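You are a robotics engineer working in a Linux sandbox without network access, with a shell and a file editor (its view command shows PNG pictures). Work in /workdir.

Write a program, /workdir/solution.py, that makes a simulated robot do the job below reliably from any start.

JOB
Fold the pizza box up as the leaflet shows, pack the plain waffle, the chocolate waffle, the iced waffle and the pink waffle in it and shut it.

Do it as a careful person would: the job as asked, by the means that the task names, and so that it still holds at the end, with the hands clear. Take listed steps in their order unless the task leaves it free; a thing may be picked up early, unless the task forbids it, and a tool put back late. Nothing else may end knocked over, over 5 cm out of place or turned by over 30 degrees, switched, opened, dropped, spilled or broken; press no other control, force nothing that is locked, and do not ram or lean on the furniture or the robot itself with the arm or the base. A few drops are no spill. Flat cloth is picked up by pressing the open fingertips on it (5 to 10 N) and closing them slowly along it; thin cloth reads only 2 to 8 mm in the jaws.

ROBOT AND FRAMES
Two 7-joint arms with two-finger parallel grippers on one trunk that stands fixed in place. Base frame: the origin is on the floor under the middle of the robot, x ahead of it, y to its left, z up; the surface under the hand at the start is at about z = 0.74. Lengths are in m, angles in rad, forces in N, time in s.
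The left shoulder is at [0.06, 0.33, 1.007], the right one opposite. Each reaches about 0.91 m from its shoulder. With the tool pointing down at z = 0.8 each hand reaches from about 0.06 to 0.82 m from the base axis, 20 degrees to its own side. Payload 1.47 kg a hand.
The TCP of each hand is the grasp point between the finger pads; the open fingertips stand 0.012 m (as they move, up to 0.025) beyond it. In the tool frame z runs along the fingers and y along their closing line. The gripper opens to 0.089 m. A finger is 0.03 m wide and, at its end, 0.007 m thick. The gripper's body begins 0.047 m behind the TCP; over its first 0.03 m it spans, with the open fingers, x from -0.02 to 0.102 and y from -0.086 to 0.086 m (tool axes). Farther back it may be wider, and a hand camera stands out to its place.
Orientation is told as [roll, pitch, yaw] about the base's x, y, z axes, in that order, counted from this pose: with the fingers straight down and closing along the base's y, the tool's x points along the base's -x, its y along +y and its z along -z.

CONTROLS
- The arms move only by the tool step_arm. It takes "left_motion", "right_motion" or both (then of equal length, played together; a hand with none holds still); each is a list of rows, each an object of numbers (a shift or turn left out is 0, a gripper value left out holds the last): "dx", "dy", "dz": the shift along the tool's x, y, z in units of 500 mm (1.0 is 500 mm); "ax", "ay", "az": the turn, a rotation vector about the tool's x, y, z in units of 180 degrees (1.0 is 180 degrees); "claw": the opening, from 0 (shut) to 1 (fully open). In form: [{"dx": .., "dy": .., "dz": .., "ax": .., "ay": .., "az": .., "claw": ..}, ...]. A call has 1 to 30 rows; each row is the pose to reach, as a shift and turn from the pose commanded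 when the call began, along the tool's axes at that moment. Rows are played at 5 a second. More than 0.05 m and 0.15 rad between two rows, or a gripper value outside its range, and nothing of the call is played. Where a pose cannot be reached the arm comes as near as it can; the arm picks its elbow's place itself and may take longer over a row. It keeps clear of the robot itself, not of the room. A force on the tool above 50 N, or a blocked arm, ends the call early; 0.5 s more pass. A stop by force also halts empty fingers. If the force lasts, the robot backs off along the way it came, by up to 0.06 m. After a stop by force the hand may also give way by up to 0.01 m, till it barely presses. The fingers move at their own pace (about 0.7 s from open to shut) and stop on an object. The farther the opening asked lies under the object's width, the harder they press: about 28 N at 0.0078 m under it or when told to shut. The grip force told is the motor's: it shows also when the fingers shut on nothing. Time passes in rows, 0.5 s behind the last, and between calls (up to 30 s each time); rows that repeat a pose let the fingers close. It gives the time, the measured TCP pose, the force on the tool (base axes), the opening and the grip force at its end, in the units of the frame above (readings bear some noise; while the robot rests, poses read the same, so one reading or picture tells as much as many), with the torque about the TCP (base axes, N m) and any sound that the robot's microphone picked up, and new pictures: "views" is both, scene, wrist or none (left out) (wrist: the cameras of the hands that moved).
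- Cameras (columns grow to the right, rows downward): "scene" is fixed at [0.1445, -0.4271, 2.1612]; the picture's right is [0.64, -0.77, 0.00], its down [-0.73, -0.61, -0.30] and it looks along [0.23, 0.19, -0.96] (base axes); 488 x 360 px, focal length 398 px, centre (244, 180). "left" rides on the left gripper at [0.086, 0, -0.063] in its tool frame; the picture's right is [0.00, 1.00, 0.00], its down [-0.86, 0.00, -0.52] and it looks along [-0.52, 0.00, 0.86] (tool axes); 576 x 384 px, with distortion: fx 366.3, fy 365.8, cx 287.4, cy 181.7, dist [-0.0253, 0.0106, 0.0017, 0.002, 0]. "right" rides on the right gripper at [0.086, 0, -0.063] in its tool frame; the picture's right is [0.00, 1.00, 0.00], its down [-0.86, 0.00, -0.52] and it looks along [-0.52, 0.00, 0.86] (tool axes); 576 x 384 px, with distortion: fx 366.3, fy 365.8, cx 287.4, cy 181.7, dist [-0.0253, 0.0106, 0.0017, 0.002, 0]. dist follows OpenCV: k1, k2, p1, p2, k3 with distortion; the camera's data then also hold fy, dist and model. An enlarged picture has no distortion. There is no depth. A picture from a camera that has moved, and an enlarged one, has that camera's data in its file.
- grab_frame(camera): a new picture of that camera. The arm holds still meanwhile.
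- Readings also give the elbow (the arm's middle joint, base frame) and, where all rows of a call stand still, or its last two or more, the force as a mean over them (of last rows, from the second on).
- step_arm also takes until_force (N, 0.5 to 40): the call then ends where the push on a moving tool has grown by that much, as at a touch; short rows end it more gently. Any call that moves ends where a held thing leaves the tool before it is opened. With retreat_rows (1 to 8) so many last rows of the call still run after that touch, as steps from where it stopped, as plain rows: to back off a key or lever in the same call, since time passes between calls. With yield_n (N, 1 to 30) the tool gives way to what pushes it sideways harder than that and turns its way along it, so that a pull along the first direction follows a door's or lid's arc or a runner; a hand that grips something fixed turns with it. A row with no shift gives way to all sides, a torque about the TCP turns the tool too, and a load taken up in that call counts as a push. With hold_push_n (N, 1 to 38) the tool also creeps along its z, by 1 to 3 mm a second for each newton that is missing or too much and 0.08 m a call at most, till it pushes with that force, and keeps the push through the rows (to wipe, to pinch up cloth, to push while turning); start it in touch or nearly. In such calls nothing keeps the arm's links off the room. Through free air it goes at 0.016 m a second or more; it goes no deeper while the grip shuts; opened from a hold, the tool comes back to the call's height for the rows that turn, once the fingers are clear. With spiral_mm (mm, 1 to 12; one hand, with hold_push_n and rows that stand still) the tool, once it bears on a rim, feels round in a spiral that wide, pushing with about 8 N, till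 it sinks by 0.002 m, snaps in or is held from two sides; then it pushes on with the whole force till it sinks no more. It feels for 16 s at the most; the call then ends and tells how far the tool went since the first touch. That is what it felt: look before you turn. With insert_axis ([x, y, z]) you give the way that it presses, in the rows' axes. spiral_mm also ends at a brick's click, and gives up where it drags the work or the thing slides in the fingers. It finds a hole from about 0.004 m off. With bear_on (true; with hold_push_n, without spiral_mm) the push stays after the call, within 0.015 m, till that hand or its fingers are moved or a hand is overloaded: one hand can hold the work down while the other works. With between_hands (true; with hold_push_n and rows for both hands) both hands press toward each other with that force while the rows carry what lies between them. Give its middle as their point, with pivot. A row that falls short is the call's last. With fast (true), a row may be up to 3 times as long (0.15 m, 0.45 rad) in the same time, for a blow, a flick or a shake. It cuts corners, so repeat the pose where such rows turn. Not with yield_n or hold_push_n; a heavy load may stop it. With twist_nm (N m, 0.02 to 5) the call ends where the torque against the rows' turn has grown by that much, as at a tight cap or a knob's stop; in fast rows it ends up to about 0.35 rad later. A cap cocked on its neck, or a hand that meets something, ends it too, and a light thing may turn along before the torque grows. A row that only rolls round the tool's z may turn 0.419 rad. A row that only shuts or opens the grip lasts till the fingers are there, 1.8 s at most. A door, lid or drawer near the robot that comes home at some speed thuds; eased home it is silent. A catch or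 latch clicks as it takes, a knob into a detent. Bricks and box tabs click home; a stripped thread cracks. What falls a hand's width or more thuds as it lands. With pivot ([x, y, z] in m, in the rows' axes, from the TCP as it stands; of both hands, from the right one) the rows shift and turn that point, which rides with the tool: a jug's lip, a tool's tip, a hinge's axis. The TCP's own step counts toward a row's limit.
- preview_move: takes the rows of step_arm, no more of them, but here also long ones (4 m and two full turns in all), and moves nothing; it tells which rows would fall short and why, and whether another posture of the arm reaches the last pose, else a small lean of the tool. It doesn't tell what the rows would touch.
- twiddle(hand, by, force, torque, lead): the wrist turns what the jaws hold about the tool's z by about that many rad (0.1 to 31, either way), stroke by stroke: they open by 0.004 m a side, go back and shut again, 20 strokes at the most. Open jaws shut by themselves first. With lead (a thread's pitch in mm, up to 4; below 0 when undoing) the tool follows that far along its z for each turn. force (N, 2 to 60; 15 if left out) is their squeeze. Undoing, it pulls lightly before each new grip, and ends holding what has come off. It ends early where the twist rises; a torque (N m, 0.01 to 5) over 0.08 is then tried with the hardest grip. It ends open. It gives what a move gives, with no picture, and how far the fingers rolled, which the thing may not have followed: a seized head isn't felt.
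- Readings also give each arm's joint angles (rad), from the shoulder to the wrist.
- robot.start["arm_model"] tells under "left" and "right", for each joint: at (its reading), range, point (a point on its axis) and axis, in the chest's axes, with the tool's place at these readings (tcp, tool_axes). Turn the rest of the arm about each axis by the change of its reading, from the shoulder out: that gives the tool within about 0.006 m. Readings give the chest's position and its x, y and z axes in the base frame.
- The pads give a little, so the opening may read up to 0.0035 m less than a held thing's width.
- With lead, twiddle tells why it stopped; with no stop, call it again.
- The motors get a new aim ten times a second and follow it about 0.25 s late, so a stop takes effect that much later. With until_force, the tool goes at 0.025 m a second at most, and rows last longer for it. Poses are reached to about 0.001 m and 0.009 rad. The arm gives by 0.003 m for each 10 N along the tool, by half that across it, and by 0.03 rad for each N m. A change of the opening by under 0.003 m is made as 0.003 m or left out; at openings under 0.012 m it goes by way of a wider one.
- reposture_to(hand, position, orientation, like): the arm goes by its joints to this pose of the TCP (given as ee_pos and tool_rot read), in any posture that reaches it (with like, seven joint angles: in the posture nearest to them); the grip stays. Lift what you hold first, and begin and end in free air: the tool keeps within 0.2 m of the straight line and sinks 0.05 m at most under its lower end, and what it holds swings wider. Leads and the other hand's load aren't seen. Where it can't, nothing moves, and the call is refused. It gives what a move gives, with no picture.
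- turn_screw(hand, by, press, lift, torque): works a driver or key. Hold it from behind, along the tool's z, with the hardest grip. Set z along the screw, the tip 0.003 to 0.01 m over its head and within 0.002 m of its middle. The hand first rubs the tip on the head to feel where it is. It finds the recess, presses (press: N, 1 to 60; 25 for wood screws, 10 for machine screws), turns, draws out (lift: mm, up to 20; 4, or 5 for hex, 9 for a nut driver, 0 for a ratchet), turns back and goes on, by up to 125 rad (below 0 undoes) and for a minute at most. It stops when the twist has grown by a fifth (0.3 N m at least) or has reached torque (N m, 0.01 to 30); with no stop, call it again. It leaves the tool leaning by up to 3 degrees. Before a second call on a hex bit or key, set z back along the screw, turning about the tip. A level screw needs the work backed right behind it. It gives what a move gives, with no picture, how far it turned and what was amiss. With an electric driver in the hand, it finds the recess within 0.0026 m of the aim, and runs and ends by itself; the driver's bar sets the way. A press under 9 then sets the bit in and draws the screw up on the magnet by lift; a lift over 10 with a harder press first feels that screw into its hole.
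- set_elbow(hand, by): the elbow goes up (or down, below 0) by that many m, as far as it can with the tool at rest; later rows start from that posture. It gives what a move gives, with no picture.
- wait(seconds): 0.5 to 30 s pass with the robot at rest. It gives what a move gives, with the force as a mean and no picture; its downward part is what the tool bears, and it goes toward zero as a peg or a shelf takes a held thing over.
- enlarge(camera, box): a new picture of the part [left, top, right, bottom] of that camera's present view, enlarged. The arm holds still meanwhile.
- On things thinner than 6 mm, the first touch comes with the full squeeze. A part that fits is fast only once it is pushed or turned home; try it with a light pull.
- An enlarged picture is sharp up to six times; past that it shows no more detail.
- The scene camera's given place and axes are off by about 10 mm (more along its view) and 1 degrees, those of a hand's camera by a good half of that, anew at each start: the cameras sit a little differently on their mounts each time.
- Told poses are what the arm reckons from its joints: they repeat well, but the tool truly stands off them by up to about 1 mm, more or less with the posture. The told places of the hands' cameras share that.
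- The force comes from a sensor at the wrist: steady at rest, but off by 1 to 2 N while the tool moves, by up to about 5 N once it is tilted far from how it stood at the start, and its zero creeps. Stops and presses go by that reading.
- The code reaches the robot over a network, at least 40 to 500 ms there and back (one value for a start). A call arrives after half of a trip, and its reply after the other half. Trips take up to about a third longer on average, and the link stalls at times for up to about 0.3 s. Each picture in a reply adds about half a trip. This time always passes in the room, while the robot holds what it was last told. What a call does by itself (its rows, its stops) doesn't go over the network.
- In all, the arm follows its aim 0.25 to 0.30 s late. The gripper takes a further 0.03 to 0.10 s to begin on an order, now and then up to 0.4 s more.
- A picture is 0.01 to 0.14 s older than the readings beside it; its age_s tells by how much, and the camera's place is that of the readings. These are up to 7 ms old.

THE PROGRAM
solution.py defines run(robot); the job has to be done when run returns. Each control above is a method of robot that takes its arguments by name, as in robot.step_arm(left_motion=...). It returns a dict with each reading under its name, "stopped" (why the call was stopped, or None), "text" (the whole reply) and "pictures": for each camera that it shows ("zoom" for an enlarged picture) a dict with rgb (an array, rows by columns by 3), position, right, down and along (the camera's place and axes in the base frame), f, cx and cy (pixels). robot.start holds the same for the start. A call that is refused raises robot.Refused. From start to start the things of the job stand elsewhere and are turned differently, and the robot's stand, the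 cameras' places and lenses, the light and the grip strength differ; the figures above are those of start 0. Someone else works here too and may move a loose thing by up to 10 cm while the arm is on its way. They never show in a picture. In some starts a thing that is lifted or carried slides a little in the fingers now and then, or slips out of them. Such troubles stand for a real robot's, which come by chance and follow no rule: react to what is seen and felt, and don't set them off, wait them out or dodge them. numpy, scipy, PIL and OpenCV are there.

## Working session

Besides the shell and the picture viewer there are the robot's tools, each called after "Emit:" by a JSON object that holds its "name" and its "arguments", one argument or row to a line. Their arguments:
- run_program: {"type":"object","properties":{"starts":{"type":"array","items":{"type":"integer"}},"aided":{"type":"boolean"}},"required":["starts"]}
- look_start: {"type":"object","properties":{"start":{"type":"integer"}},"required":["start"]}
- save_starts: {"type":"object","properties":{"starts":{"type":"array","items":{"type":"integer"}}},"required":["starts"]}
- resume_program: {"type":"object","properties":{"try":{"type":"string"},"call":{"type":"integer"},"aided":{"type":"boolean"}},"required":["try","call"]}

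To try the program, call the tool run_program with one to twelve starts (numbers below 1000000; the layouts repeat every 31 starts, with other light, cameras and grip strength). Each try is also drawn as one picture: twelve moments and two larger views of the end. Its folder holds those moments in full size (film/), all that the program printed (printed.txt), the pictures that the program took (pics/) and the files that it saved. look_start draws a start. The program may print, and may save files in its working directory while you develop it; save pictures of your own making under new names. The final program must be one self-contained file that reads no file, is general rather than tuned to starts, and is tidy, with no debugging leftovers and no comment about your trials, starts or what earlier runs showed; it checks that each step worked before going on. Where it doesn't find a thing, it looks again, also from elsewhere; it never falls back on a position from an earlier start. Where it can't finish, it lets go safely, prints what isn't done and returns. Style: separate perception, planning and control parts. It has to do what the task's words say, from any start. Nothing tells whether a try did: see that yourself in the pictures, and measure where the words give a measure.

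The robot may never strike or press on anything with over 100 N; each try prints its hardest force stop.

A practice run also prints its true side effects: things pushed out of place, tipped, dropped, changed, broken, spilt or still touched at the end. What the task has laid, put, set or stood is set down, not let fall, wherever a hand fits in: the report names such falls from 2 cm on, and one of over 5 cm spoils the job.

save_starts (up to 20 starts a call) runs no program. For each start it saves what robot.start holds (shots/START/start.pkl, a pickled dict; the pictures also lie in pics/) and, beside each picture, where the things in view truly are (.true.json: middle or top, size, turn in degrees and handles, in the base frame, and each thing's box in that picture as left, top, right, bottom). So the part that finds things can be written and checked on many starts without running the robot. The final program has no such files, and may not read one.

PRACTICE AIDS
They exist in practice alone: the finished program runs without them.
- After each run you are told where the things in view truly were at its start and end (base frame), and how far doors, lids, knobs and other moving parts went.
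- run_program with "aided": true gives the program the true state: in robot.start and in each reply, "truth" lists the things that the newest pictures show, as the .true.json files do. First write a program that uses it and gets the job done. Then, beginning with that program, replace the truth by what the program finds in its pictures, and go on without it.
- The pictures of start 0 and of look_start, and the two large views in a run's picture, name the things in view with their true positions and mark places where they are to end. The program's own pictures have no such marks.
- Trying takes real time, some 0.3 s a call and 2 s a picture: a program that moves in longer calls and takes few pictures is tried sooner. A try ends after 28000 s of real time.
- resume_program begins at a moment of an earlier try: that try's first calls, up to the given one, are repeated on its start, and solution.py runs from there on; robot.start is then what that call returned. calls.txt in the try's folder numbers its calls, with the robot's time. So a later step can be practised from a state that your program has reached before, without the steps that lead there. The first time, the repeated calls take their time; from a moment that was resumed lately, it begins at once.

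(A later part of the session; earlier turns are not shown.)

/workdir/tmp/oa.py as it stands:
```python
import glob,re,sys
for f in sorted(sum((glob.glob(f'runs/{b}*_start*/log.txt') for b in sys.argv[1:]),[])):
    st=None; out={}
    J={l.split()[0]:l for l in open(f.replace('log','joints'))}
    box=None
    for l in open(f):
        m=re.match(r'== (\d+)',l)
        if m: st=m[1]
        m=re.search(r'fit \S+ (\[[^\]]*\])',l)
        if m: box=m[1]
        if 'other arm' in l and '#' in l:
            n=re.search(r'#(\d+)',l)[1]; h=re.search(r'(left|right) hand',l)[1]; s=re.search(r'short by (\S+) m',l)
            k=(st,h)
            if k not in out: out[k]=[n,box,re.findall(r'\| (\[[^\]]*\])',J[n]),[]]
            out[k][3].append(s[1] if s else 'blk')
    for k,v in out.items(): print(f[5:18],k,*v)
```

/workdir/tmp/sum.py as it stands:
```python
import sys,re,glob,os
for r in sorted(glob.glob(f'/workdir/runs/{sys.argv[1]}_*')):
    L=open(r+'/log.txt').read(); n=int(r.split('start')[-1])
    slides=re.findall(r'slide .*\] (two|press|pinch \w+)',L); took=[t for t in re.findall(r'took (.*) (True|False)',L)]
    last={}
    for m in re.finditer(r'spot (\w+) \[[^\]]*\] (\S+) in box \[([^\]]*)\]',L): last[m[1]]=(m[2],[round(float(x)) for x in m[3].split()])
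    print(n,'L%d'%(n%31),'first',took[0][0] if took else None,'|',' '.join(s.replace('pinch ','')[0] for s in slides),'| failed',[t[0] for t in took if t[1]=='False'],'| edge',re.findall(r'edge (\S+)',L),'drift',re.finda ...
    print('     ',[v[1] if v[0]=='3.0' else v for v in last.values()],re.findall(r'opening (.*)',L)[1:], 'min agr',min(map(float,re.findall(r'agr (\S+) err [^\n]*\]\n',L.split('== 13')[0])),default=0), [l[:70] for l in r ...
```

Emit:
{"name": "run_program", "arguments": {
  "starts": [1210,1212,1215,1217,1223,1225,1229,1231,1232,1233,1234,1237],
  "aided": true
}}

```text
start 1210: the program ran to its end; ended at 1513 s after 677 calls; force stops 5, the hardest at 50 N; side effects: none; picture: runs/107_start1210/film.png
truly, at the start (base frame, m): pizza box middle [0.472, -0.236, 0.741], turned -166.0 degrees; plain waffle middle [0.605, 0.126, 0.757], turned 36.0 degrees; pizza box inside top [0.472, -0.237, 0.743], turned -166.0 degrees; chocolate waffle middle [0.531, 0.078, 0.757], turned 31.0 degrees; iced waffle middle [0.537, 0.23, 0.757], turned 29.0 degrees; pink waffle middle [0.463, 0.182, 0.757], turned 35.0 degrees; pizza box leaflet middle [0.783, -0.3, 0.873], turned -79.0 degrees; waffle board middle [0.534, 0.154, 0.744], turned 33.0 degrees; pizza box left side middle [0.594, -0.206, 0.741], turned to 0.0 degrees (shut 90.0, open 0.0); pizza box left back ear middle [0.624, -0.332, 0.741], turned to 0.0 degrees (shut 90.0, open 0.0); pizza box left front ear middle [0.562, -0.077, 0.741], turned to -0.0 degrees (shut 90.0, open 0.0); pizza box back wall middle [0.503, -0.363, 0.741], turned to -0.0 degrees (shut 90.0, open 0.0); pizza box front wall middle [0.441, -0.108, 0.741], turned to -0.0 degrees (shut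 90.0, open 0.0); pizza box left lid wing middle [0.646, -0.46, 0.741], turned to 0.0 degrees (shut 90.0, open 0.0); pizza box wall top middle [0.434, -0.082, 0.741], turned to 0.0 degrees (shut 90.0, open 0.0); pizza box inner wall middle [0.428, -0.056, 0.741], turned to 0.0 degrees (shut 90.0, open 0.0)
truly, at the end (base frame, m): pizza box middle [0.386, -0.117, 0.741], turned -173.0 degrees; pizza box inside top [0.386, -0.119, 0.743], turned -173.0 degrees; pizza box back wall middle [0.399, -0.224, 0.766], turned to 87.4 degrees (shut 90.0, open 0.0); pizza box left back ear middle [0.472, -0.211, 0.765], turned to 89.4 degrees (shut 90.0, open 0.0); pizza box leaflet middle [0.783, -0.3, 0.873], turned -79.0 degrees; pizza box lid middle [0.386, -0.124, 0.789], turned to 92.9 degrees (shut 90.0, open 0.0)
truly, parts that move: pizza box left side turns from 90 (shut) to 0 (open) degrees: 0 at the start, 0 to 161.3 on the way, 90.2 at the end; pizza box left back ear turns from 90 (shut) to 0 (open) degrees: 0 at the start, -78.9 to 170.9 on the way, 89.4 at the end; pizza box left front ear turns from 90 (shut) to 0 (open) degrees: -0 at the start, -78.9 to 168.1 on the way, 89.6 at the end; pizza box back wall turns from 90 (shut) to 0 (open) degrees: -0 at the start, -0.3 to 90.5 on the way, 87.4 at the end; pizza box front wall turns from 90 (shut) to 0 (open) degrees: -0 at the start, -0 to 91.2 on the way, 89.4 at the end; pizza box left lid wing turns from 90 (shut) to 0 (open) degrees: 0 at the start, 0 to 172 on the way, 98 at the end; pizza box wall top turns from 90 (shut) to 0 (open) degrees: 0 at the start, 0 to 96.3 on the way, 90.8 at the end; pizza box inner wall turns from 90 (shut) to 0 (open) degrees: 0 at the start, 0 to 108.4 on the way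, 88.3 at the end
trying again: a move was stopped in row 7 (right hand): the force on the tool passed its limit at 50 N (the readings are from after the stop); the commanded pose is now the measured one
trying again: a move was stopped in row 8 (right hand): the force on the tool passed its limit at 50 N (the readings are from after the stop); the commanded pose is now the measured one
trying again: a move was stopped in row 7 (right hand): the force on the tool passed its limit at 50 N (the readings are from after the stop); the commanded pose is now the measured one
trying again: a move was stopped in row 7 (right hand): the force on the tool passed its limit at 50 N (the readings are from after the stop); the commanded pose is now the measured one
trying again: a move was stopped in row 8 (right hand): the force on the tool passed its limit at 50 N (the readings are from after the stop); the commanded pose is now the measured one
done: the box is folded, packed and shut

start 1212: the program ran to its end; ended at 913 s after 402 calls; force stops 0; side effects: none; picture: runs/107_start1212/film.png
truly, at the start (base frame, m): pizza box middle [0.636, -0.312, 0.741], turned -160.0 degrees; plain waffle middle [0.696, 0.089, 0.757], turned 39.0 degrees; pizza box inside top [0.637, -0.314, 0.743], turned -160.0 degrees; chocolate waffle middle [0.625, 0.037, 0.757], turned 34.0 degrees; iced waffle middle [0.623, 0.19, 0.757], turned 32.0 degrees; pink waffle middle [0.552, 0.139, 0.757], turned 38.0 degrees; pizza box right side middle [0.518, -0.355, 0.741], turned to 0.0 degrees (shut 90.0, open 0.0); pizza box right front ear middle [0.473, -0.23, 0.741], turned to -0.0 degrees (shut 90.0, open 0.0); pizza box front wall middle [0.592, -0.189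, 0.741], turned to -0.0 degrees (shut 90.0, open 0.0); pizza box wall top middle [0.583, -0.163, 0.741], turned to 0.0 degrees (shut 90.0, open 0.0); pizza box right back ear middle [0.563, -0.477, 0.741], turned to 0.0 degrees (shut 90.0, open 0.0); pizza box inner wall middle [0.573, -0.138, 0.741], turned to 0.0 degrees (shut 90.0, open 0.0); pizza box back wall middle [0.681, -0.435, 0.741], turned to -0.0 degrees (shut 90.0, open 0.0); waffle board middle [0.624, 0.114, 0.744], turned 36.0 degrees; pizza box left side middle [0.755, -0.269, 0.741], turned to 0.0 degrees (shut 90.0, open 0.0); pizza box left front ear middle [0.709, -0.145, 0.741], turned to -0.0 degrees (shut 90.0, open 0.0)
truly, at the end (base frame, m): pizza box middle [0.505, -0.158, 0.741], turned 159.0 degrees; pizza box inside top [0.504, -0.159, 0.743], turned 159.0 degrees; pizza box back wall middle [0.467, -0.259, 0.766], turned to 87.5 degrees (shut 90.0, open 0.0); pizza box lid middle [0.502, -0.164, 0.788], turned to 93.6 degrees (shut 90.0, open 0.0); pizza box left lid wing middle [0.591, -0.195, 0.769], turned to 98.2 degrees (shut 90.0, open 0.0); pizza box left side middle [0.6, -0.194, 0.766], turned to 89.9 degrees (shut 90.0, open 0.0)
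truly, parts that move: pizza box right side turns from 90 (shut) to 0 (open) degrees: 0 at the start, 0 to 160.9 on the way, 89.9 at the end; pizza box right front ear turns from 90 (shut) to 0 (open) degrees: -0 at the start, -77.8 to 165.5 on the way, 89.6 at the end; pizza box front wall turns from 90 (shut) to 0 (open) degrees: -0 at the start, -0 to 91 on the way, 89.4 at the end; pizza box wall top turns from 90 (shut) to 0 (open) degrees: 0 at the start, 0 to 96.7 on the way, 90.8 at the end; pizza box right back ear turns from 90 (shut) to 0 (open) degrees: 0 at the start, -77.8 to 169.5 on the way, 89.4 at the end; pizza box inner wall turns from 90 (shut) to 0 (open) degrees: 0 at the start, 0 to 107.7 on the way, 88.3 at the end; pizza box back wall turns from 90 (shut) to 0 (open) degrees: -0 at the start, -0.2 to 90.5 on the way, 87.5 at the end; pizza box left side turns from 90 (shut) to 0 (open) degrees: 0 at the start, 0 to 161.3 on the way, 89.9 at the end
done: the box is folded, packed and shut

start 1215: the program ran to its end; ended at 1206 s after 517 calls; force stops 0; side effects: none; picture: runs/107_start1215/film.png
truly, at the start (base frame, m): pizza box middle [0.655, -0.243, 0.741], turned 177.0 degrees; plain waffle middle [0.582, 0.041, 0.757], turned -55.0 degrees; pizza box inside top [0.654, -0.245, 0.743], turned 177.0 degrees; chocolate waffle middle [0.535, 0.115, 0.757], turned -60.0 degrees; iced waffle middle [0.688, 0.107, 0.757], turned -62.0 degrees; pink waffle middle [0.641, 0.182, 0.757], turned -56.0 degrees; waffle board middle [0.611, 0.111, 0.744], turned -58.0 degrees; pizza box right side middle [0.529, -0.236, 0.741], turned to 0.0 degrees (shut 90.0, open 0.0); pizza box right front ear middle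 [0.537, -0.103, 0.741], turned to -0.0 degrees (shut 90.0, open 0.0); pizza box right back ear middle [0.522, -0.366, 0.741], turned to 0.0 degrees (shut 90.0, open 0.0); pizza box front wall middle [0.662, -0.112, 0.741], turned to -0.0 degrees (shut 90.0, open 0.0); pizza box wall top middle [0.664, -0.085, 0.741], turned to 0.0 degrees (shut 90.0, open 0.0); pizza box inner wall middle [0.665, -0.058, 0.741], turned to 0.0 degrees (shut 90.0, open 0.0); pizza box back wall middle [0.647, -0.373, 0.741], turned to -0.0 degrees (shut 90.0, open 0.0)
truly, at the end (base frame, m): pizza box middle [0.523, -0.174, 0.741], turned 153.0 degrees; pizza box inside top [0.522, -0.175, 0.743], turned 153.0 degrees; pizza box back wall middle [0.473, -0.269, 0.766], turned to 87.5 degrees (shut 90.0, open 0.0); pizza box lid middle [0.519, -0.18, 0.787], turned to 93.8 degrees (shut 90.0, open 0.0); pizza box left lid wing middle [0.605, -0.221, 0.768], turned to 97.8 degrees (shut 90.0, open 0.0); pizza box left side middle [0.613, -0.22, 0.766], turned to 89.5 degrees (shut 90.0, open 0.0); pizza box right lid wing middle [0.436, -0.134, 0.768], turned to 95.5 degrees (shut 90.0, open 0.0)
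truly, parts that move: pizza box right side turns from 90 (shut) to 0 (open) degrees: 0 at the start, 0 to 161.2 on the way, 90 at the end; pizza box right front ear turns from 90 (shut) to 0 (open) degrees: -0 at the start, -78.9 to 164.8 on the way, 89.6 at the end; pizza box right back ear turns from 90 (shut) to 0 (open) degrees: 0 at the start, -78.9 to 169 on the way, 89.4 at the end; pizza box front wall turns from 90 (shut) to 0 (open) degrees: -0 at the start, -0 to 90.6 on the way, 89.4 at the end; pizza box wall top turns from 90 (shut) to 0 (open) degrees: 0 at the start, 0 to 97.2 on the way, 90.5 at the end; pizza box inner wall turns from 90 (shut) to 0 (open) degrees: 0 at the start, 0 to 108.1 on the way, 88.7 at the end; pizza box back wall turns from 90 (shut) to 0 (open) degrees: -0 at the start, -0 to 90.5 on the way, 87.5 at the end; pizza box right lid wing turns from 90 (shut) to 0 (open) degrees: 0 at the start, -0.1 to 172 on the way, 95.5 at the end
trying again: the plain waffle isn't in the fingers
trying again: the chocolate waffle isn't in the fingers
done: the box is folded, packed and shut

start 1217: the program ran to its end; ended at 992 s after 413 calls; force stops 0; side effects: none; picture: runs/107_start1217/film.png
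truly, at the start (base frame, m): pizza box middle [0.593, -0.136, 0.741], turned 173.0 degrees; plain waffle middle [0.555, 0.138, 0.757], turned -86.0 degrees; pizza box inside top [0.593, -0.138, 0.743], turned 173.0 degrees; chocolate waffle middle [0.554, 0.226, 0.757], turned -91.0 degrees; iced waffle middle [0.68, 0.14, 0.757], turned -93.0 degrees; pink waffle middle [0.679, 0.228, 0.757], turned -87.0 degrees; pizza box right side middle [0.468, -0.12, 0.741], turned to 0.0 degrees (shut 90.0, open 0.0); pizza box right back ear middle [0.452, -0.249, 0.741], turned to 0.0 degrees (shut 90.0, open 0.0); waffle board middle [0.617, 0.183, 0.744], turned -89.0 degrees; pizza box back wall middle [0.576, -0.266, 0.741], turned to -0.0 degrees (shut 90.0, open 0.0); pizza box right front ear middle [0.485, 0.011, 0.741], turned to -0.0 degrees (shut 90.0, open 0.0); pizza box right lid wing middle [0.445, -0.379, 0.741], turned to 0.0 degrees (shut 90.0, open 0.0); pizza box inner wall middle [0.617, 0.047, 0.741], turned to 0.0 degrees (shut 90.0, open 0.0); pizza box wall top middle [0.613, 0.021, 0.741], turned to 0.0 degrees (shut 90.0, open 0.0); pizza box front wall middle [0.61, -0.006, 0.741], turned to -0.0 degrees (shut 90.0, open 0.0); pizza box lid middle [0.56, -0.39, 0.741], turned to 0.0 degrees (shut 90.0, open 0.0)
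truly, at the end (base frame, m): pizza box inside top [0.416, -0.056, 0.743], turned -173.0 degrees; pizza box back wall middle [0.429, -0.161, 0.766], turned to 87.4 degrees (shut 90.0, open 0.0); pizza box left back ear middle [0.502, -0.148, 0.766], turned to 89.4 degrees (shut 90.0, open 0.0)
truly, parts that move: pizza box right side turns from 90 (shut) to 0 (open) degrees: 0 at the start, 0 to 161.3 on the way, 90.4 at the end; pizza box right back ear turns from 90 (shut) to 0 (open) degrees: 0 at the start, -78.9 to 171.2 on the way, 89.4 at the end; pizza box back wall turns from 90 (shut) to 0 (open) degrees: -0 at the start, -0 to 90.5 on the way, 87.4 at the end; pizza box right front ear turns from 90 (shut) to 0 (open) degrees: -0 at the start, -78.9 to 164.9 on the way, 89.6 at the end; pizza box right lid wing turns from 90 (shut) to 0 (open) degrees: 0 at the start, 0 to 172 on the way, 96.5 at the end; pizza box inner wall turns from 90 (shut) to 0 (open) degrees: 0 at the start, 0 to 108.2 on the way, 88.3 at the end; pizza box wall top turns from 90 (shut) to 0 (open) degrees: 0 at the start, 0 to 96.6 on the way, 90.8 at the end; pizza box front wall turns from 90 (shut) to 0 (open) degrees: -0 at the start, -0 to 90.8 on the way, 89.4 at the end
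done: the box is folded, packed and shut

start 1223: the program ran to its end; ended at 929 s after 385 calls; force stops 0; side effects: none; picture: runs/107_start1223/film.png
truly, at the start (base frame, m): pizza box middle [0.574, -0.201, 0.741], turned -173.0 degrees; plain waffle middle [0.57, 0.103, 0.757], turned -62.0 degrees; pizza box inside top [0.574, -0.203, 0.743], turned -173.0 degrees; chocolate waffle middle [0.533, 0.183, 0.757], turned -67.0 degrees; iced waffle middle [0.684, 0.156, 0.757], turned -69.0 degrees; pink waffle middle [0.647, 0.236, 0.757], turned -63.0 degrees; pizza box right side middle [0.449, -0.216, 0.741], turned to 0.0 degrees (shut 90.0, open 0.0); pizza box right front ear middle [0.434, -0.085, 0.741], turned to -0.0 degrees (shut 90.0, open 0.0); pizza box front wall middle [0.558, -0.071, 0.741], turned to -0.0 degrees (shut 90.0, open 0.0); waffle board middle [0.608, 0.17, 0.744], turned -65.0 degrees; pizza box right back ear middle [0.465, -0.346, 0.741], turned to 0.0 degrees (shut 90.0, open 0.0); pizza box wall top middle [0.555, -0.044, 0.741], turned to 0.0 degrees (shut 90.0, open 0.0); pizza box inner wall middle [0.552, -0.017, 0.741], turned to 0.0 degrees (shut 90.0, open 0.0); pizza box back wall middle [0.59, -0.331, 0.741], turned to -0.0 degrees (shut 90.0, open 0.0); pizza box left side middle [0.699, -0.186, 0.741], turned to 0.0 degrees (shut 90.0, open 0.0); pizza box left front ear middle [0.683, -0.054, 0.741], turned to -0.0 degrees (shut 90.0, open 0.0)
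truly, at the end (base frame, m): pizza box inside top [0.472, -0.121, 0.743], turned -165.0 degrees; pizza box back wall middle [0.498, -0.223, 0.766], turned to 87.5 degrees (shut 90.0, open 0.0); pizza box lid middle [0.473, -0.126, 0.787], turned to 93.7 degrees (shut 90.0, open 0.0); pizza box right lid wing middle [0.38, -0.147, 0.769], turned to 96.6 degrees (shut 90.0, open 0.0); pizza box right side middle [0.373, -0.145, 0.766], turned to 90.1 degrees (shut 90.0, open 0.0)
truly, parts that move: pizza box right side turns from 90 (shut) to 0 (open) degrees: 0 at the start, 0 to 161.3 on the way, 90.1 at the end; pizza box right front ear turns from 90 (shut) to 0 (open) degrees: -0 at the start, -78.9 to 166.9 on the way, 89.6 at the end; pizza box front wall turns from 90 (shut) to 0 (open) degrees: -0 at the start, -0 to 91 on the way, 89.4 at the end; pizza box right back ear turns from 90 (shut) to 0 (open) degrees: 0 at the start, -78.9 to 170.5 on the way, 89.4 at the end; pizza box wall top turns from 90 (shut) to 0 (open) degrees: 0 at the start, 0 to 96.7 on the way, 90.8 at the end; pizza box inner wall turns from 90 (shut) to 0 (open) degrees: 0 at the start, 0 to 107 on the way, 88.4 at the end; pizza box back wall turns from 90 (shut) to 0 (open) degrees: -0 at the start, -0 to 90.5 on the way, 87.5 at the end; pizza box left side turns from 90 (shut) to 0 (open) degrees: 0 at the start, 0 to 161.2 on the way, 89.9 at the end
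done: the box is folded, packed and shut

start 1225: the program ran to its end; ended at 799 s after 376 calls; force stops 0; side effects: none; picture: runs/107_start1225/film.png
truly, at the start (base frame, m): pizza box middle [0.557, -0.113, 0.741], turned 166.0 degrees; plain waffle middle [0.782, 0.272, 0.757], turned 83.0 degrees; pizza box inside top [0.556, -0.115, 0.743], turned 166.0 degrees; chocolate waffle middle [0.766, 0.186, 0.757], turned 78.0 degrees; iced waffle middle [0.659, 0.295, 0.757], turned 76.0 degrees; pink waffle middle [0.643, 0.208, 0.757], turned 82.0 degrees; pizza box right side middle [0.435, -0.083, 0.741], turned to 0.0 degrees (shut 90.0, open 0.0); pizza box right front ear middle [0.466, 0.045, 0.741], turned to -0.0 degrees (shut 90.0, open 0.0); pizza box right back ear middle [0.404, -0.21, 0.741], turned to 0.0 degrees (shut 90.0, open 0.0); pizza box front wall middle [0.588, 0.014, 0.741], turned to -0.0 degrees (shut 90.0, open 0.0); pizza box back wall middle [0.526, -0.24, 0.741], turned to -0.0 degrees (shut 90.0, open 0.0); pizza box wall top middle [0.594, 0.041, 0.741], turned to 0.0 degrees (shut 90.0, open 0.0); pizza box inner wall middle [0.6, 0.067, 0.741], turned to 0.0 degrees (shut 90.0, open 0.0); pizza box left side middle [0.679, -0.143, 0.741], turned to 0.0 degrees (shut 90.0, open 0.0); waffle board middle [0.713, 0.24, 0.744], turned 80.0 degrees; pizza box left front ear middle [0.71, -0.014, 0.741], turned to -0.0 degrees (shut 90.0, open 0.0)
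truly, at the end (base frame, m): pizza box middle [0.483, -0.017, 0.741], turned -166.0 degrees; pizza box inside top [0.484, -0.019, 0.743], turned -166.0 degrees
truly, parts that move: pizza box right side turns from 90 (shut) to 0 (open) degrees: 0 at the start, 0 to 161.2 on the way, 90.2 at the end; pizza box right front ear turns from 90 (shut) to 0 (open) degrees: -0 at the start, -78.8 to 166.6 on the way, 89.6 at the end; pizza box right back ear turns from 90 (shut) to 0 (open) degrees: 0 at the start, -78.8 to 170.6 on the way, 89.4 at the end; pizza box front wall turns from 90 (shut) to 0 (open) degrees: -0 at the start, -0.1 to 90.9 on the way, 89.4 at the end; pizza box back wall turns from 90 (shut) to 0 (open) degrees: -0 at the start, -0 to 90.5 on the way, 87.4 at the end; pizza box wall top turns from 90 (shut) to 0 (open) degrees: 0 at the start, 0 to 96.4 on the way, 90.8 at the end; pizza box inner wall turns from 90 (shut) to 0 (open) degrees: 0 at the start, 0 to 108 on the way, 88.3 at the end; pizza box left side turns from 90 (shut) to 0 (open) degrees: 0 at the start, 0 to 161.3 on the way, 89.8 at the end
done: the box is folded, packed and shut

start 1229: the program ran to its end; ended at 879 s after 396 calls; force stops 0; side effects: none; picture: runs/107_start1229/film.png
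truly, at the start (base frame, m): pizza box middle [0.45, -0.22, 0.741], turned -178.0 degrees; plain waffle middle [0.689, 0.23, 0.757], turned 129.0 degrees; pizza box inside top [0.45, -0.221, 0.743], turned -178.0 degrees; chocolate waffle middle [0.741, 0.159, 0.757], turned 124.0 degrees; iced waffle middle [0.588, 0.156, 0.757], turned 122.0 degrees; pink waffle middle [0.64, 0.085, 0.757], turned 128.0 degrees; pizza box front wall middle [0.444, -0.089, 0.741], turned to -0.0 degrees (shut 90.0, open 0.0); pizza box right side middle [0.324, -0.225, 0.741], turned to 0.0 degrees (shut 90.0, open 0.0); pizza box wall top middle [0.443, -0.062, 0.741], turned to 0.0 degrees (shut 90.0, open 0.0); pizza box right front ear middle [0.318, -0.093, 0.741], turned to -0.0 degrees (shut 90.0, open 0.0); pizza box inner wall middle [0.442, -0.035, 0.741], turned to 0.0 degrees (shut 90.0, open 0.0); pizza box left side middle [0.575, -0.214, 0.741], turned to 0.0 degrees (shut 90.0, open 0.0); pizza box back wall middle [0.455, -0.35, 0.741], turned to -0.0 degrees (shut 90.0, open 0.0); pizza box left front ear middle [0.569, -0.082, 0.741], turned to -0.0 degrees (shut 90.0, open 0.0); pizza box right back ear middle [0.33, -0.355, 0.741], turned to 0.0 degrees (shut 90.0, open 0.0); pizza box left back ear middle [0.58, -0.344, 0.741], turned to 0.0 degrees (shut 90.0, open 0.0)
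truly, at the end (base frame, m): pizza box middle [0.42, -0.036, 0.741], turned -173.0 degrees; pizza box inside top [0.42, -0.038, 0.743], turned -173.0 degrees; pizza box back wall middle [0.433, -0.143, 0.766], turned to 87.4 degrees (shut 90.0, open 0.0)
truly, parts that move: pizza box front wall turns from 90 (shut) to 0 (open) degrees: -0 at the start, -0 to 90.9 on the way, 89.4 at the end; pizza box right side turns from 90 (shut) to 0 (open) degrees: 0 at the start, 0 to 161.2 on the way, 90.3 at the end; pizza box wall top turns from 90 (shut) to 0 (open) degrees: 0 at the start, 0 to 96.7 on the way, 90.5 at the end; pizza box right front ear turns from 90 (shut) to 0 (open) degrees: -0 at the start, -78.9 to 164.5 on the way, 89.6 at the end; pizza box inner wall turns from 90 (shut) to 0 (open) degrees: 0 at the start, 0 to 107.5 on the way, 88.7 at the end; pizza box left side turns from 90 (shut) to 0 (open) degrees: 0 at the start, 0 to 161.3 on the way, 89.8 at the end; pizza box back wall turns from 90 (shut) to 0 (open) degrees: -0 at the start, -0.1 to 90.5 on the way, 87.4 at the end; pizza box left front ear turns from 90 (shut) to 0 (open) degrees: -0 at the start, -78.9 to 165.5 on the way, 89.6 at the end
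done: the box is folded, packed and shut

start 1231: the program ran to its end; ended at 1008 s after 464 calls; force stops 1, the hardest at 50 N; side effects: none; picture: runs/107_start1231/film.png
truly, at the start (base frame, m): pizza box middle [0.625, -0.095, 0.741], turned 175.0 degrees; plain waffle middle [0.737, 0.297, 0.757], turned 69.0 degrees; pizza box inside top [0.624, -0.096, 0.743], turned 175.0 degrees; chocolate waffle middle [0.702, 0.217, 0.757], turned 64.0 degrees; iced waffle middle [0.623, 0.347, 0.757], turned 62.0 degrees; pink waffle middle [0.587, 0.267, 0.757], turned 68.0 degrees; pizza box right side middle [0.499, -0.085, 0.741], turned to 0.0 degrees (shut 90.0, open 0.0); pizza box right back ear middle [0.489, -0.214, 0.741], turned to 0.0 degrees (shut 90.0, open 0.0); pizza box right front ear middle [0.51, 0.047, 0.741], turned to -0.0 degrees (shut 90.0, open 0.0); pizza box back wall middle [0.614, -0.225, 0.741], turned to -0.0 degrees (shut 90.0, open 0.0); pizza box front wall middle [0.635, 0.036, 0.741], turned to -0.0 degrees (shut 90.0, open 0.0); pizza box right lid wing middle [0.488, -0.344, 0.741], turned to 0.0 degrees (shut 90.0, open 0.0); pizza box wall top middle [0.637, 0.063, 0.741], turned to 0.0 degrees (shut 90.0, open 0.0); pizza box inner wall middle [0.64, 0.09, 0.741], turned to 0.0 degrees (shut 90.0, open 0.0); pizza box left side middle [0.75, -0.105, 0.741], turned to 0.0 degrees (shut 90.0, open 0.0); pizza box lid middle [0.604, -0.35, 0.741], turned to 0.0 degrees (shut 90.0, open 0.0)
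truly, at the end (base frame, m): pizza box middle [0.47, 0.044, 0.741], turned -173.0 degrees; pizza box inside top [0.47, 0.042, 0.743], turned -173.0 degrees; waffle board middle [0.662, 0.282, 0.744], turned 66.0 degrees
truly, parts that move: pizza box right side turns from 90 (shut) to 0 (open) degrees: 0 at the start, 0 to 161.3 on the way, 89.7 at the end; pizza box right back ear turns from 90 (shut) to 0 (open) degrees: 0 at the start, -78.9 to 171.7 on the way, 89.4 at the end; pizza box right front ear turns from 90 (shut) to 0 (open) degrees: -0 at the start, -78.9 to 165.4 on the way, 89.6 at the end; pizza box back wall turns from 90 (shut) to 0 (open) degrees: -0 at the start, -0 to 90.5 on the way, 87.4 at the end; pizza box front wall turns from 90 (shut) to 0 (open) degrees: -0 at the start, -0 to 91.1 on the way, 89.4 at the end; pizza box right lid wing turns from 90 (shut) to 0 (open) degrees: 0 at the start, 0 to 172 on the way, 95.4 at the end; pizza box wall top turns from 90 (shut) to 0 (open) degrees: 0 at the start, 0 to 96.8 on the way, 90.6 at the end; pizza box inner wall turns from 90 (shut) to 0 (open) degrees: 0 at the start, 0 to 100.7 on the way, 88.6 at the end
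trying again: a move was stopped in row 19 (right hand): the force on the tool passed its limit at 50 N (the readings are from after the stop); the commanded pose is now the measured one
done: the box is folded, packed and shut

start 1232: the program ran to its end; ended at 833 s after 392 calls; force stops 0; side effects: none; picture: runs/107_start1232/film.png
truly, at the start (base frame, m): pizza box middle [0.487, -0.165, 0.741], turned -158.0 degrees; plain waffle middle [0.454, 0.318, 0.757], turned 179.0 degrees; pizza box inside top [0.487, -0.166, 0.743], turned -158.0 degrees; chocolate waffle middle [0.541, 0.312, 0.757], turned 174.0 degrees; iced waffle middle [0.445, 0.193, 0.757], turned 172.0 degrees; pink waffle middle [0.532, 0.187, 0.757], turned 178.0 degrees; pizza box front wall middle [0.438, -0.043, 0.741], turned to -0.0 degrees (shut 90.0, open 0.0); pizza box wall top middle [0.428, -0.018, 0.741], turned to 0.0 degrees (shut 90.0, open 0.0); pizza box inner wall middle [0.418, 0.007, 0.741], turned to 0.0 degrees (shut 90.0, open 0.0); pizza box left front ear middle [0.554, 0.005, 0.741], turned to -0.0 degrees (shut 90.0, open 0.0); pizza box right front ear middle [0.321, -0.088, 0.741], turned to -0.0 degrees (shut 90.0, open 0.0); pizza box left side middle [0.603, -0.118, 0.741], turned to 0.0 degrees (shut 90.0, open 0.0); pizza box right side middle [0.37, -0.211, 0.741], turned to 0.0 degrees (shut 90.0, open 0.0); waffle board middle [0.493, 0.252, 0.744], turned 176.0 degrees; pizza box back wall middle [0.535, -0.286, 0.741], turned to -0.0 degrees (shut 90.0, open 0.0); pizza box left back ear middle [0.651, -0.24, 0.741], turned to 0.0 degrees (shut 90.0, open 0.0)
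truly, at the end (base frame, m): pizza box inside top [0.42, -0.119, 0.743], turned -166.0 degrees; pizza box back wall middle [0.446, -0.222, 0.766], turned to 87.4 degrees (shut 90.0, open 0.0); waffle board middle [0.493, 0.252, 0.744], turned 176.0 degrees; pizza box lid middle [0.421, -0.124, 0.789], turned to 93.1 degrees (shut 90.0, open 0.0)
truly, parts that move: pizza box front wall turns from 90 (shut) to 0 (open) degrees: -0 at the start, -0 to 91 on the way, 89.4 at the end; pizza box wall top turns from 90 (shut) to 0 (open) degrees: 0 at the start, 0 to 96.8 on the way, 90.5 at the end; pizza box inner wall turns from 90 (shut) to 0 (open) degrees: 0 at the start, 0 to 107.8 on the way, 88.6 at the end; pizza box left front ear turns from 90 (shut) to 0 (open) degrees: -0 at the start, -78.9 to 165.9 on the way, 89.6 at the end; pizza box right front ear turns from 90 (shut) to 0 (open) degrees: -0 at the start, -78.9 to 165.5 on the way, 89.6 at the end; pizza box left side turns from 90 (shut) to 0 (open) degrees: 0 at the start, 0 to 161.3 on the way, 89.8 at the end; pizza box right side turns from 90 (shut) to 0 (open) degrees: 0 at the start, 0 to 161.4 on the way, 89.9 at the end; pizza box back wall turns from 90 (shut) to 0 (open) degrees: -0 at the start, -0 to 90.5 on the way, 87.4 at the end
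done: the box is folded, packed and shut

start 1233: the program ran to its end; ended at 862 s after 379 calls; force stops 0; side effects: none; picture: runs/107_start1233/film.png
truly, at the start (base frame, m): pizza box middle [0.559, -0.046, 0.741], turned -177.0 degrees; plain waffle middle [0.659, 0.358, 0.757], turned 87.0 degrees; pizza box inside top [0.56, -0.048, 0.743], turned -177.0 degrees; chocolate waffle middle [0.651, 0.271, 0.757], turned 82.0 degrees; iced waffle middle [0.535, 0.37, 0.757], turned 80.0 degrees; pink waffle middle [0.526, 0.283, 0.757], turned 86.0 degrees; pizza box right side middle [0.434, -0.054, 0.741], turned to 0.0 degrees (shut 90.0, open 0.0); pizza box right front ear middle [0.426, 0.078, 0.741], turned to -0.0 degrees (shut 90.0, open 0.0); pizza box right back ear middle [0.442, -0.184, 0.741], turned to 0.0 degrees (shut 90.0, open 0.0); pizza box front wall middle [0.551, 0.084, 0.741], turned to -0.0 degrees (shut 90.0, open 0.0); pizza box back wall middle [0.567, -0.177, 0.741], turned to -0.0 degrees (shut 90.0, open 0.0); pizza box wall top middle [0.55, 0.112, 0.741], turned to 0.0 degrees (shut 90.0, open 0.0); waffle board middle [0.593, 0.321, 0.744], turned 84.0 degrees; pizza box inner wall middle [0.548, 0.139, 0.741], turned to 0.0 degrees (shut 90.0, open 0.0); pizza box left side middle [0.685, -0.038, 0.741], turned to 0.0 degrees (shut 90.0, open 0.0); pizza box left front ear middle [0.677, 0.094, 0.741], turned to -0.0 degrees (shut 90.0, open 0.0)
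truly, at the end (base frame, m): pizza box middle [0.452, 0.082, 0.741], turned -166.0 degrees; pizza box inside top [0.452, 0.08, 0.743], turned -166.0 degrees; waffle board middle [0.593, 0.321, 0.744], turned 84.0 degrees; pizza box left front ear middle [0.497, 0.2, 0.766], turned to 89.6 degrees (shut 90.0, open 0.0); pizza box wall top middle [0.427, 0.183, 0.79], turned to 90.4 degrees (shut 90.0, open 0.0)
truly, parts that move: pizza box right side turns from 90 (shut) to 0 (open) degrees: 0 at the start, 0 to 161.2 on the way, 90.1 at the end; pizza box right front ear turns from 90 (shut) to 0 (open) degrees: -0 at the start, -78.7 to 167.4 on the way, 89.6 at the end; pizza box right back ear turns from 90 (shut) to 0 (open) degrees: 0 at the start, -78.7 to 169.7 on the way, 89.4 at the end; pizza box front wall turns from 90 (shut) to 0 (open) degrees: -0 at the start, -0 to 90.7 on the way, 89.4 at the end; pizza box back wall turns from 90 (shut) to 0 (open) degrees: -0 at the start, -0 to 90.5 on the way, 87.4 at the end; pizza box wall top turns from 90 (shut) to 0 (open) degrees: 0 at the start, 0 to 96.5 on the way, 90.4 at the end; pizza box inner wall turns from 90 (shut) to 0 (open) degrees: 0 at the start, 0 to 108.2 on the way, 88.7 at the end; pizza box left side turns from 90 (shut) to 0 (open) degrees: 0 at the start, 0 to 161.3 on the way, 89.8 at the end
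done: the box is folded, packed and shut

start 1234: the program ran to its end; ended at 850 s after 395 calls; force stops 0; side effects: none; picture: runs/107_start1234/film.png
truly, at the start (base frame, m): pizza box middle [0.639, -0.135, 0.741], turned 164.0 degrees; plain waffle middle [0.606, 0.344, 0.757], turned 162.0 degrees; pizza box inside top [0.639, -0.136, 0.743], turned 164.0 degrees; chocolate waffle middle [0.688, 0.312, 0.757], turned 157.0 degrees; iced waffle middle [0.561, 0.228, 0.757], turned 155.0 degrees; pink waffle middle [0.643, 0.196, 0.757], turned 161.0 degrees; pizza box right side middle [0.519, -0.099, 0.741], turned to 0.0 degrees (shut 90.0, open 0.0); pizza box right back ear middle [0.482, -0.224, 0.741], turned to 0.0 degrees (shut 90.0, open 0.0); waffle board middle [0.624, 0.27, 0.744], turned 159.0 degrees; pizza box right front ear middle [0.556, 0.028, 0.741], turned to -0.0 degrees (shut 90.0, open 0.0); pizza box right lid wing middle [0.455, -0.351, 0.741], turned to 0.0 degrees (shut 90.0, open 0.0); pizza box back wall middle [0.603, -0.26, 0.741], turned to -0.0 degrees (shut 90.0, open 0.0)
truly, at the end (base frame, m): pizza box middle [0.535, -0.018, 0.741], turned -179.0 degrees; pizza box inside top [0.535, -0.019, 0.743], turned -179.0 degrees; waffle board middle [0.624, 0.27, 0.744], turned 159.0 degrees
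truly, parts that move: pizza box right side turns from 90 (shut) to 0 (open) degrees: 0 at the start, 0 to 161.1 on the way, 90.1 at the end; pizza box right back ear turns from 90 (shut) to 0 (open) degrees: 0 at the start, -78.5 to 172 on the way, 89.4 at the end; pizza box right front ear turns from 90 (shut) to 0 (open) degrees: -0 at the start, -78.5 to 166.6 on the way, 89.6 at the end; pizza box right lid wing turns from 90 (shut) to 0 (open) degrees: 0 at the start, 0 to 172 on the way, 96.1 at the end; pizza box back wall turns from 90 (shut) to 0 (open) degrees: -0 at the start, -0.1 to 90.5 on the way, 87.4 at the end; pizza box lid flap turns from 90 (shut) to 0 (open) degrees: 0 at the start, 0 to 97.4 on the way, 86.6 at the end; pizza box lid turns from 90 (shut) to 0 (open) degrees: 0 at the start, -1.9 to 93 on the way, 93 at the end; pizza box left lid wing turns from 90 (shut) to 0 (open) degrees: 0 at the start, 0 to 172 on the way, 98 at the end
done: the box is folded, packed and shut

start 1237: the program ran to its end; ended at 960 s after 422 calls; force stops 0; side effects: none; picture: runs/107_start1237/film.png
truly, at the start (base frame, m): pizza box middle [0.624, -0.274, 0.741], turned 180.0 degrees; plain waffle middle [0.631, 0.097, 0.757], turned -88.0 degrees; pizza box inside top [0.624, -0.276, 0.743], turned 180.0 degrees; chocolate waffle middle [0.633, 0.185, 0.757], turned -93.0 degrees; iced waffle middle [0.756, 0.094, 0.757], turned -95.0 degrees; pink waffle middle [0.758, 0.182, 0.757], turned -89.0 degrees; pizza box right front ear middle [0.499, -0.141, 0.741], turned to -0.0 degrees (shut 90.0, open 0.0); pizza box right side middle [0.499, -0.274, 0.741], turned to 0.0 degrees (shut 90.0, open 0.0); pizza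 box front wall middle [0.624, -0.143, 0.741], turned to -0.0 degrees (shut 90.0, open 0.0); pizza box wall top middle [0.624, -0.116, 0.741], turned to 0.0 degrees (shut 90.0, open 0.0); pizza box inner wall middle [0.624, -0.089, 0.741], turned to 0.0 degrees (shut 90.0, open 0.0); waffle board middle [0.695, 0.139, 0.744], turned -91.0 degrees; pizza box right back ear middle [0.499, -0.404, 0.741], turned to 0.0 degrees (shut 90.0, open 0.0); pizza box left front ear middle [0.75, -0.141, 0.741], turned to -0.0 degrees (shut 90.0, open 0.0); pizza box back wall middle [0.624, -0.405, 0.741], turned to -0.0 degrees (shut 90.0, open 0.0)
truly, at the end (base frame, m): pizza box middle [0.504, -0.076, 0.741], turned -180.0 degrees; pizza box inside top [0.504, -0.077, 0.743], turned -180.0 degrees; pizza box back wall middle [0.504, -0.183, 0.766], turned to 87.4 degrees (shut 90.0, open 0.0); pizza box left back ear middle [0.579, -0.179, 0.766], turned to 89.4 degrees (shut 90.0, open 0.0)
truly, parts that move: pizza box right front ear turns from 90 (shut) to 0 (open) degrees: -0 at the start, -78.9 to 161 on the way, 89.6 at the end; pizza box right side turns from 90 (shut) to 0 (open) degrees: 0 at the start, 0 to 161.2 on the way, 90 at the end; pizza box front wall turns from 90 (shut) to 0 (open) degrees: -0 at the start, -0 to 90.9 on the way, 89.4 at the end; pizza box wall top turns from 90 (shut) to 0 (open) degrees: 0 at the start, 0 to 96.4 on the way, 90.6 at the end; pizza box inner wall turns from 90 (shut) to 0 (open) degrees: 0 at the start, 0 to 108.4 on the way, 88.6 at the end; pizza box right back ear turns from 90 (shut) to 0 (open) degrees: 0 at the start, -78.9 to 169.3 on the way, 89.4 at the end; pizza box left front ear turns from 90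 (shut) to 0 (open) degrees: -0 at the start, -78.9 to 167.8 on the way, 89.6 at the end; pizza box back wall turns from 90 (shut) to 0 (open) degrees: -0 at the start, -0.1 to 90.5 on the way, 87.4 at the end
trying again: the plain waffle isn't held by its middle
done: the box is folded, packed and shut
```

```bash
cd /workdir; python3 tmp/sum.py 107 | cut -c1-230; python3 tmp/oa.py 107; grep -l leant runs/107*/log.txt
```

```text
1210 L1 first far side | p f f f f f f f f f f f f f f f f f f n n f f f | failed [] | edge ['-0.8', '0.6', '-1.2', 'form', '-0.6', 'True', '-0.1', '-0.1'] drift ['-3', '-2', '-3', '-3'] jumps 2
      [[45, 36], [-41, -36], [47, -36], [-42, 35]] ['3.2 88 BW=87 LID=93 fW=98 nW=96 FL=87'] min agr 0.48 ['trying again: a move was stopped in row 7 (right hand): the force on t', 'trying again: a move was stopped in row 8 (right
1212 L3 first near side | p n n n | failed [] | edge ['0.2', '-1.5', '-2.6', 'form', '1.1', 'True', '0.2', '0.2'] drift ['-1', '-1', '-2', '-1'] jumps 4
      [[45, 34], [-45, -39], [-45, 34], [44, -39]] ['4.0 88 BW=88 LID=94 nW=96 FL=86'] min agr 0.47 ['done: the box is folded, packed and shut'] 1 
1215 L6 first near side | p n n n n n n | failed [] | edge ['-0.3', '-1.3', '-1.0', 'form', '1.0', 'True', '0.3', '-0.1'] drift ['-1', '-1', '1', '-4', '-2', '1', '3'] jumps 7
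      [[40, 33], [-45, -38], [43, -39], [-44, 33]] ['4.1 88 BW=88 LID=94 nW=96 FL=86'] min agr 0.47 ["trying again: the plain waffle isn't in the fingers", "trying again: the chocolate waffle isn't in the fingers", 'done: the box 
1217 L8 first near side | t n n n n | failed [] | edge ['0.2', '-0.3', '-0.5', 'form', '-0.9', 'True', '-0.3', '-0.2'] drift ['-1', '1', '2', '2'] jumps 3
      [[44, 36], [-42, -36], [43, -37], [-42, 34]] ['3.6 88 BW=87 LID=93 fW=99 nW=96 FL=87'] min agr 0.53 ['done: the box is folded, packed and shut'] 0 
1223 L14 first near side | n n | failed [] | edge ['-0.3', '-0.4', '-0.1', 'form', '0.2', 'True', '0.1', '0.7'] drift ['-1', '1', '2', '2'] jumps 5
      [[42, 34], [-45, -39], [-45, 33], [42, -39]] ['3.6 69 LID=94 fW=98 nW=97 FL=86'] min agr 0.48 ['done: the box is folded, packed and shut'] 0 
1225 L16 first near side | n n | failed [] | edge ['-1.3', '0.1', '0.7', 'form', '-0.4', 'True', '-0.2', '0.7'] drift ['-1', '-1', '-1', '-1'] jumps 3
      [[44, -38], [-44, -36], [44, 36], [-44, 36]] ['3.7 65 LID=93 fW=98 nW=96 FL=86'] min agr 0.55 ['done: the box is folded, packed and shut'] 0 
1229 L20 first far side | f n n n | failed [] | edge ['-0.8', '0.4', '-0.0', 'form', '-0.6', 'True', '0.5', '-0.6'] drift ['-2', '-1', '-2', '0'] jumps 3
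      [[42, 34], [-44, -39], [-45, 34], [41, -40]] ['3.7 88 BW=87 LID=93 fW=98 nW=96 FL=87'] min agr 0.51 ['done: the box is folded, packed and shut'] 0 
1231 L22 first near side | n n | failed ['far side', 'far wing', 'far wing'] | edge ['-0.7', '1.1', '-0.3', '0.2', '0.0', 'form', '-1.0', 'True', '-0.1', '0.9', '0.6', '0.5'] drift ['-1', '-1', '0', '0'] jumps 4
      [[44, 37], [-45, -38], [42, -39], [-43, 34]] ['3.8 88 BW=87 LID=93 fW=98 FL=87'] min agr 0.43 ['trying again: a move was stopped in row 19 (right hand): the force on ', 'done: the box is folded, packed and shut'] 0 
1232 L23 first far side | f n n | failed [] | edge ['0.7', '-0.5', '-0.5', 'form', '0.3', 'True', '-1.1', '0.9'] drift ['-2', '-1', '2', '2'] jumps 5
      [[44, 33], [-16, -40], [-44, 34], [42, -40]] ['3.7 76 BW=87 LID=93 fW=98 nW=95 FL=87'] min agr 0.47 ['done: the box is folded, packed and shut'] 0 
1233 L24 first near side | n n | failed [] | edge ['-0.7', '0.4', '-0.5', 'form', '-1.4', 'True', '-0.6', '0.7'] drift ['-1', '-1', '-3', '-1'] jumps 4
      [[44, 36], [-43, -37], [45, -38], [-44, 36]] ['3.2 64 BW=87 LID=93 fW=98 FL=87'] min agr 0.48 ['done: the box is folded, packed and shut'] 0 
1234 L25 first near side | t n n | failed [] | edge ['-1.3', '0.0', '-0.9', 'form', '-1.0', 'True', '-0.8', '0.3'] drift ['-1', '-1', '0', '-1'] jumps 3
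      [[43, 36], [-44, -37], [41, -38], [-44, 34]] ['3.2 69 BW=87 LID=93 fW=98 FL=87'] min agr 0.04 ['done: the box is folded, packed and shut'] 1 
1237 L28 first near side | p n n n | failed [] | edge ['-0.0', '-1.4', '-3.2', 'form', '0.4', 'True', '0.2', '-1.1'] drift ['-32', '-2', '2', '1', '2'] jumps 2
      [[45, 37], [-44, 37], [46, -38], [-42, -38]] ['3.1 68 BW=87 LID=93 fW=98 FL=87'] min agr 0.5 ["trying again: the plain waffle isn't held by its middle", 'done: the box is folded, packed and shut'] 0 
```

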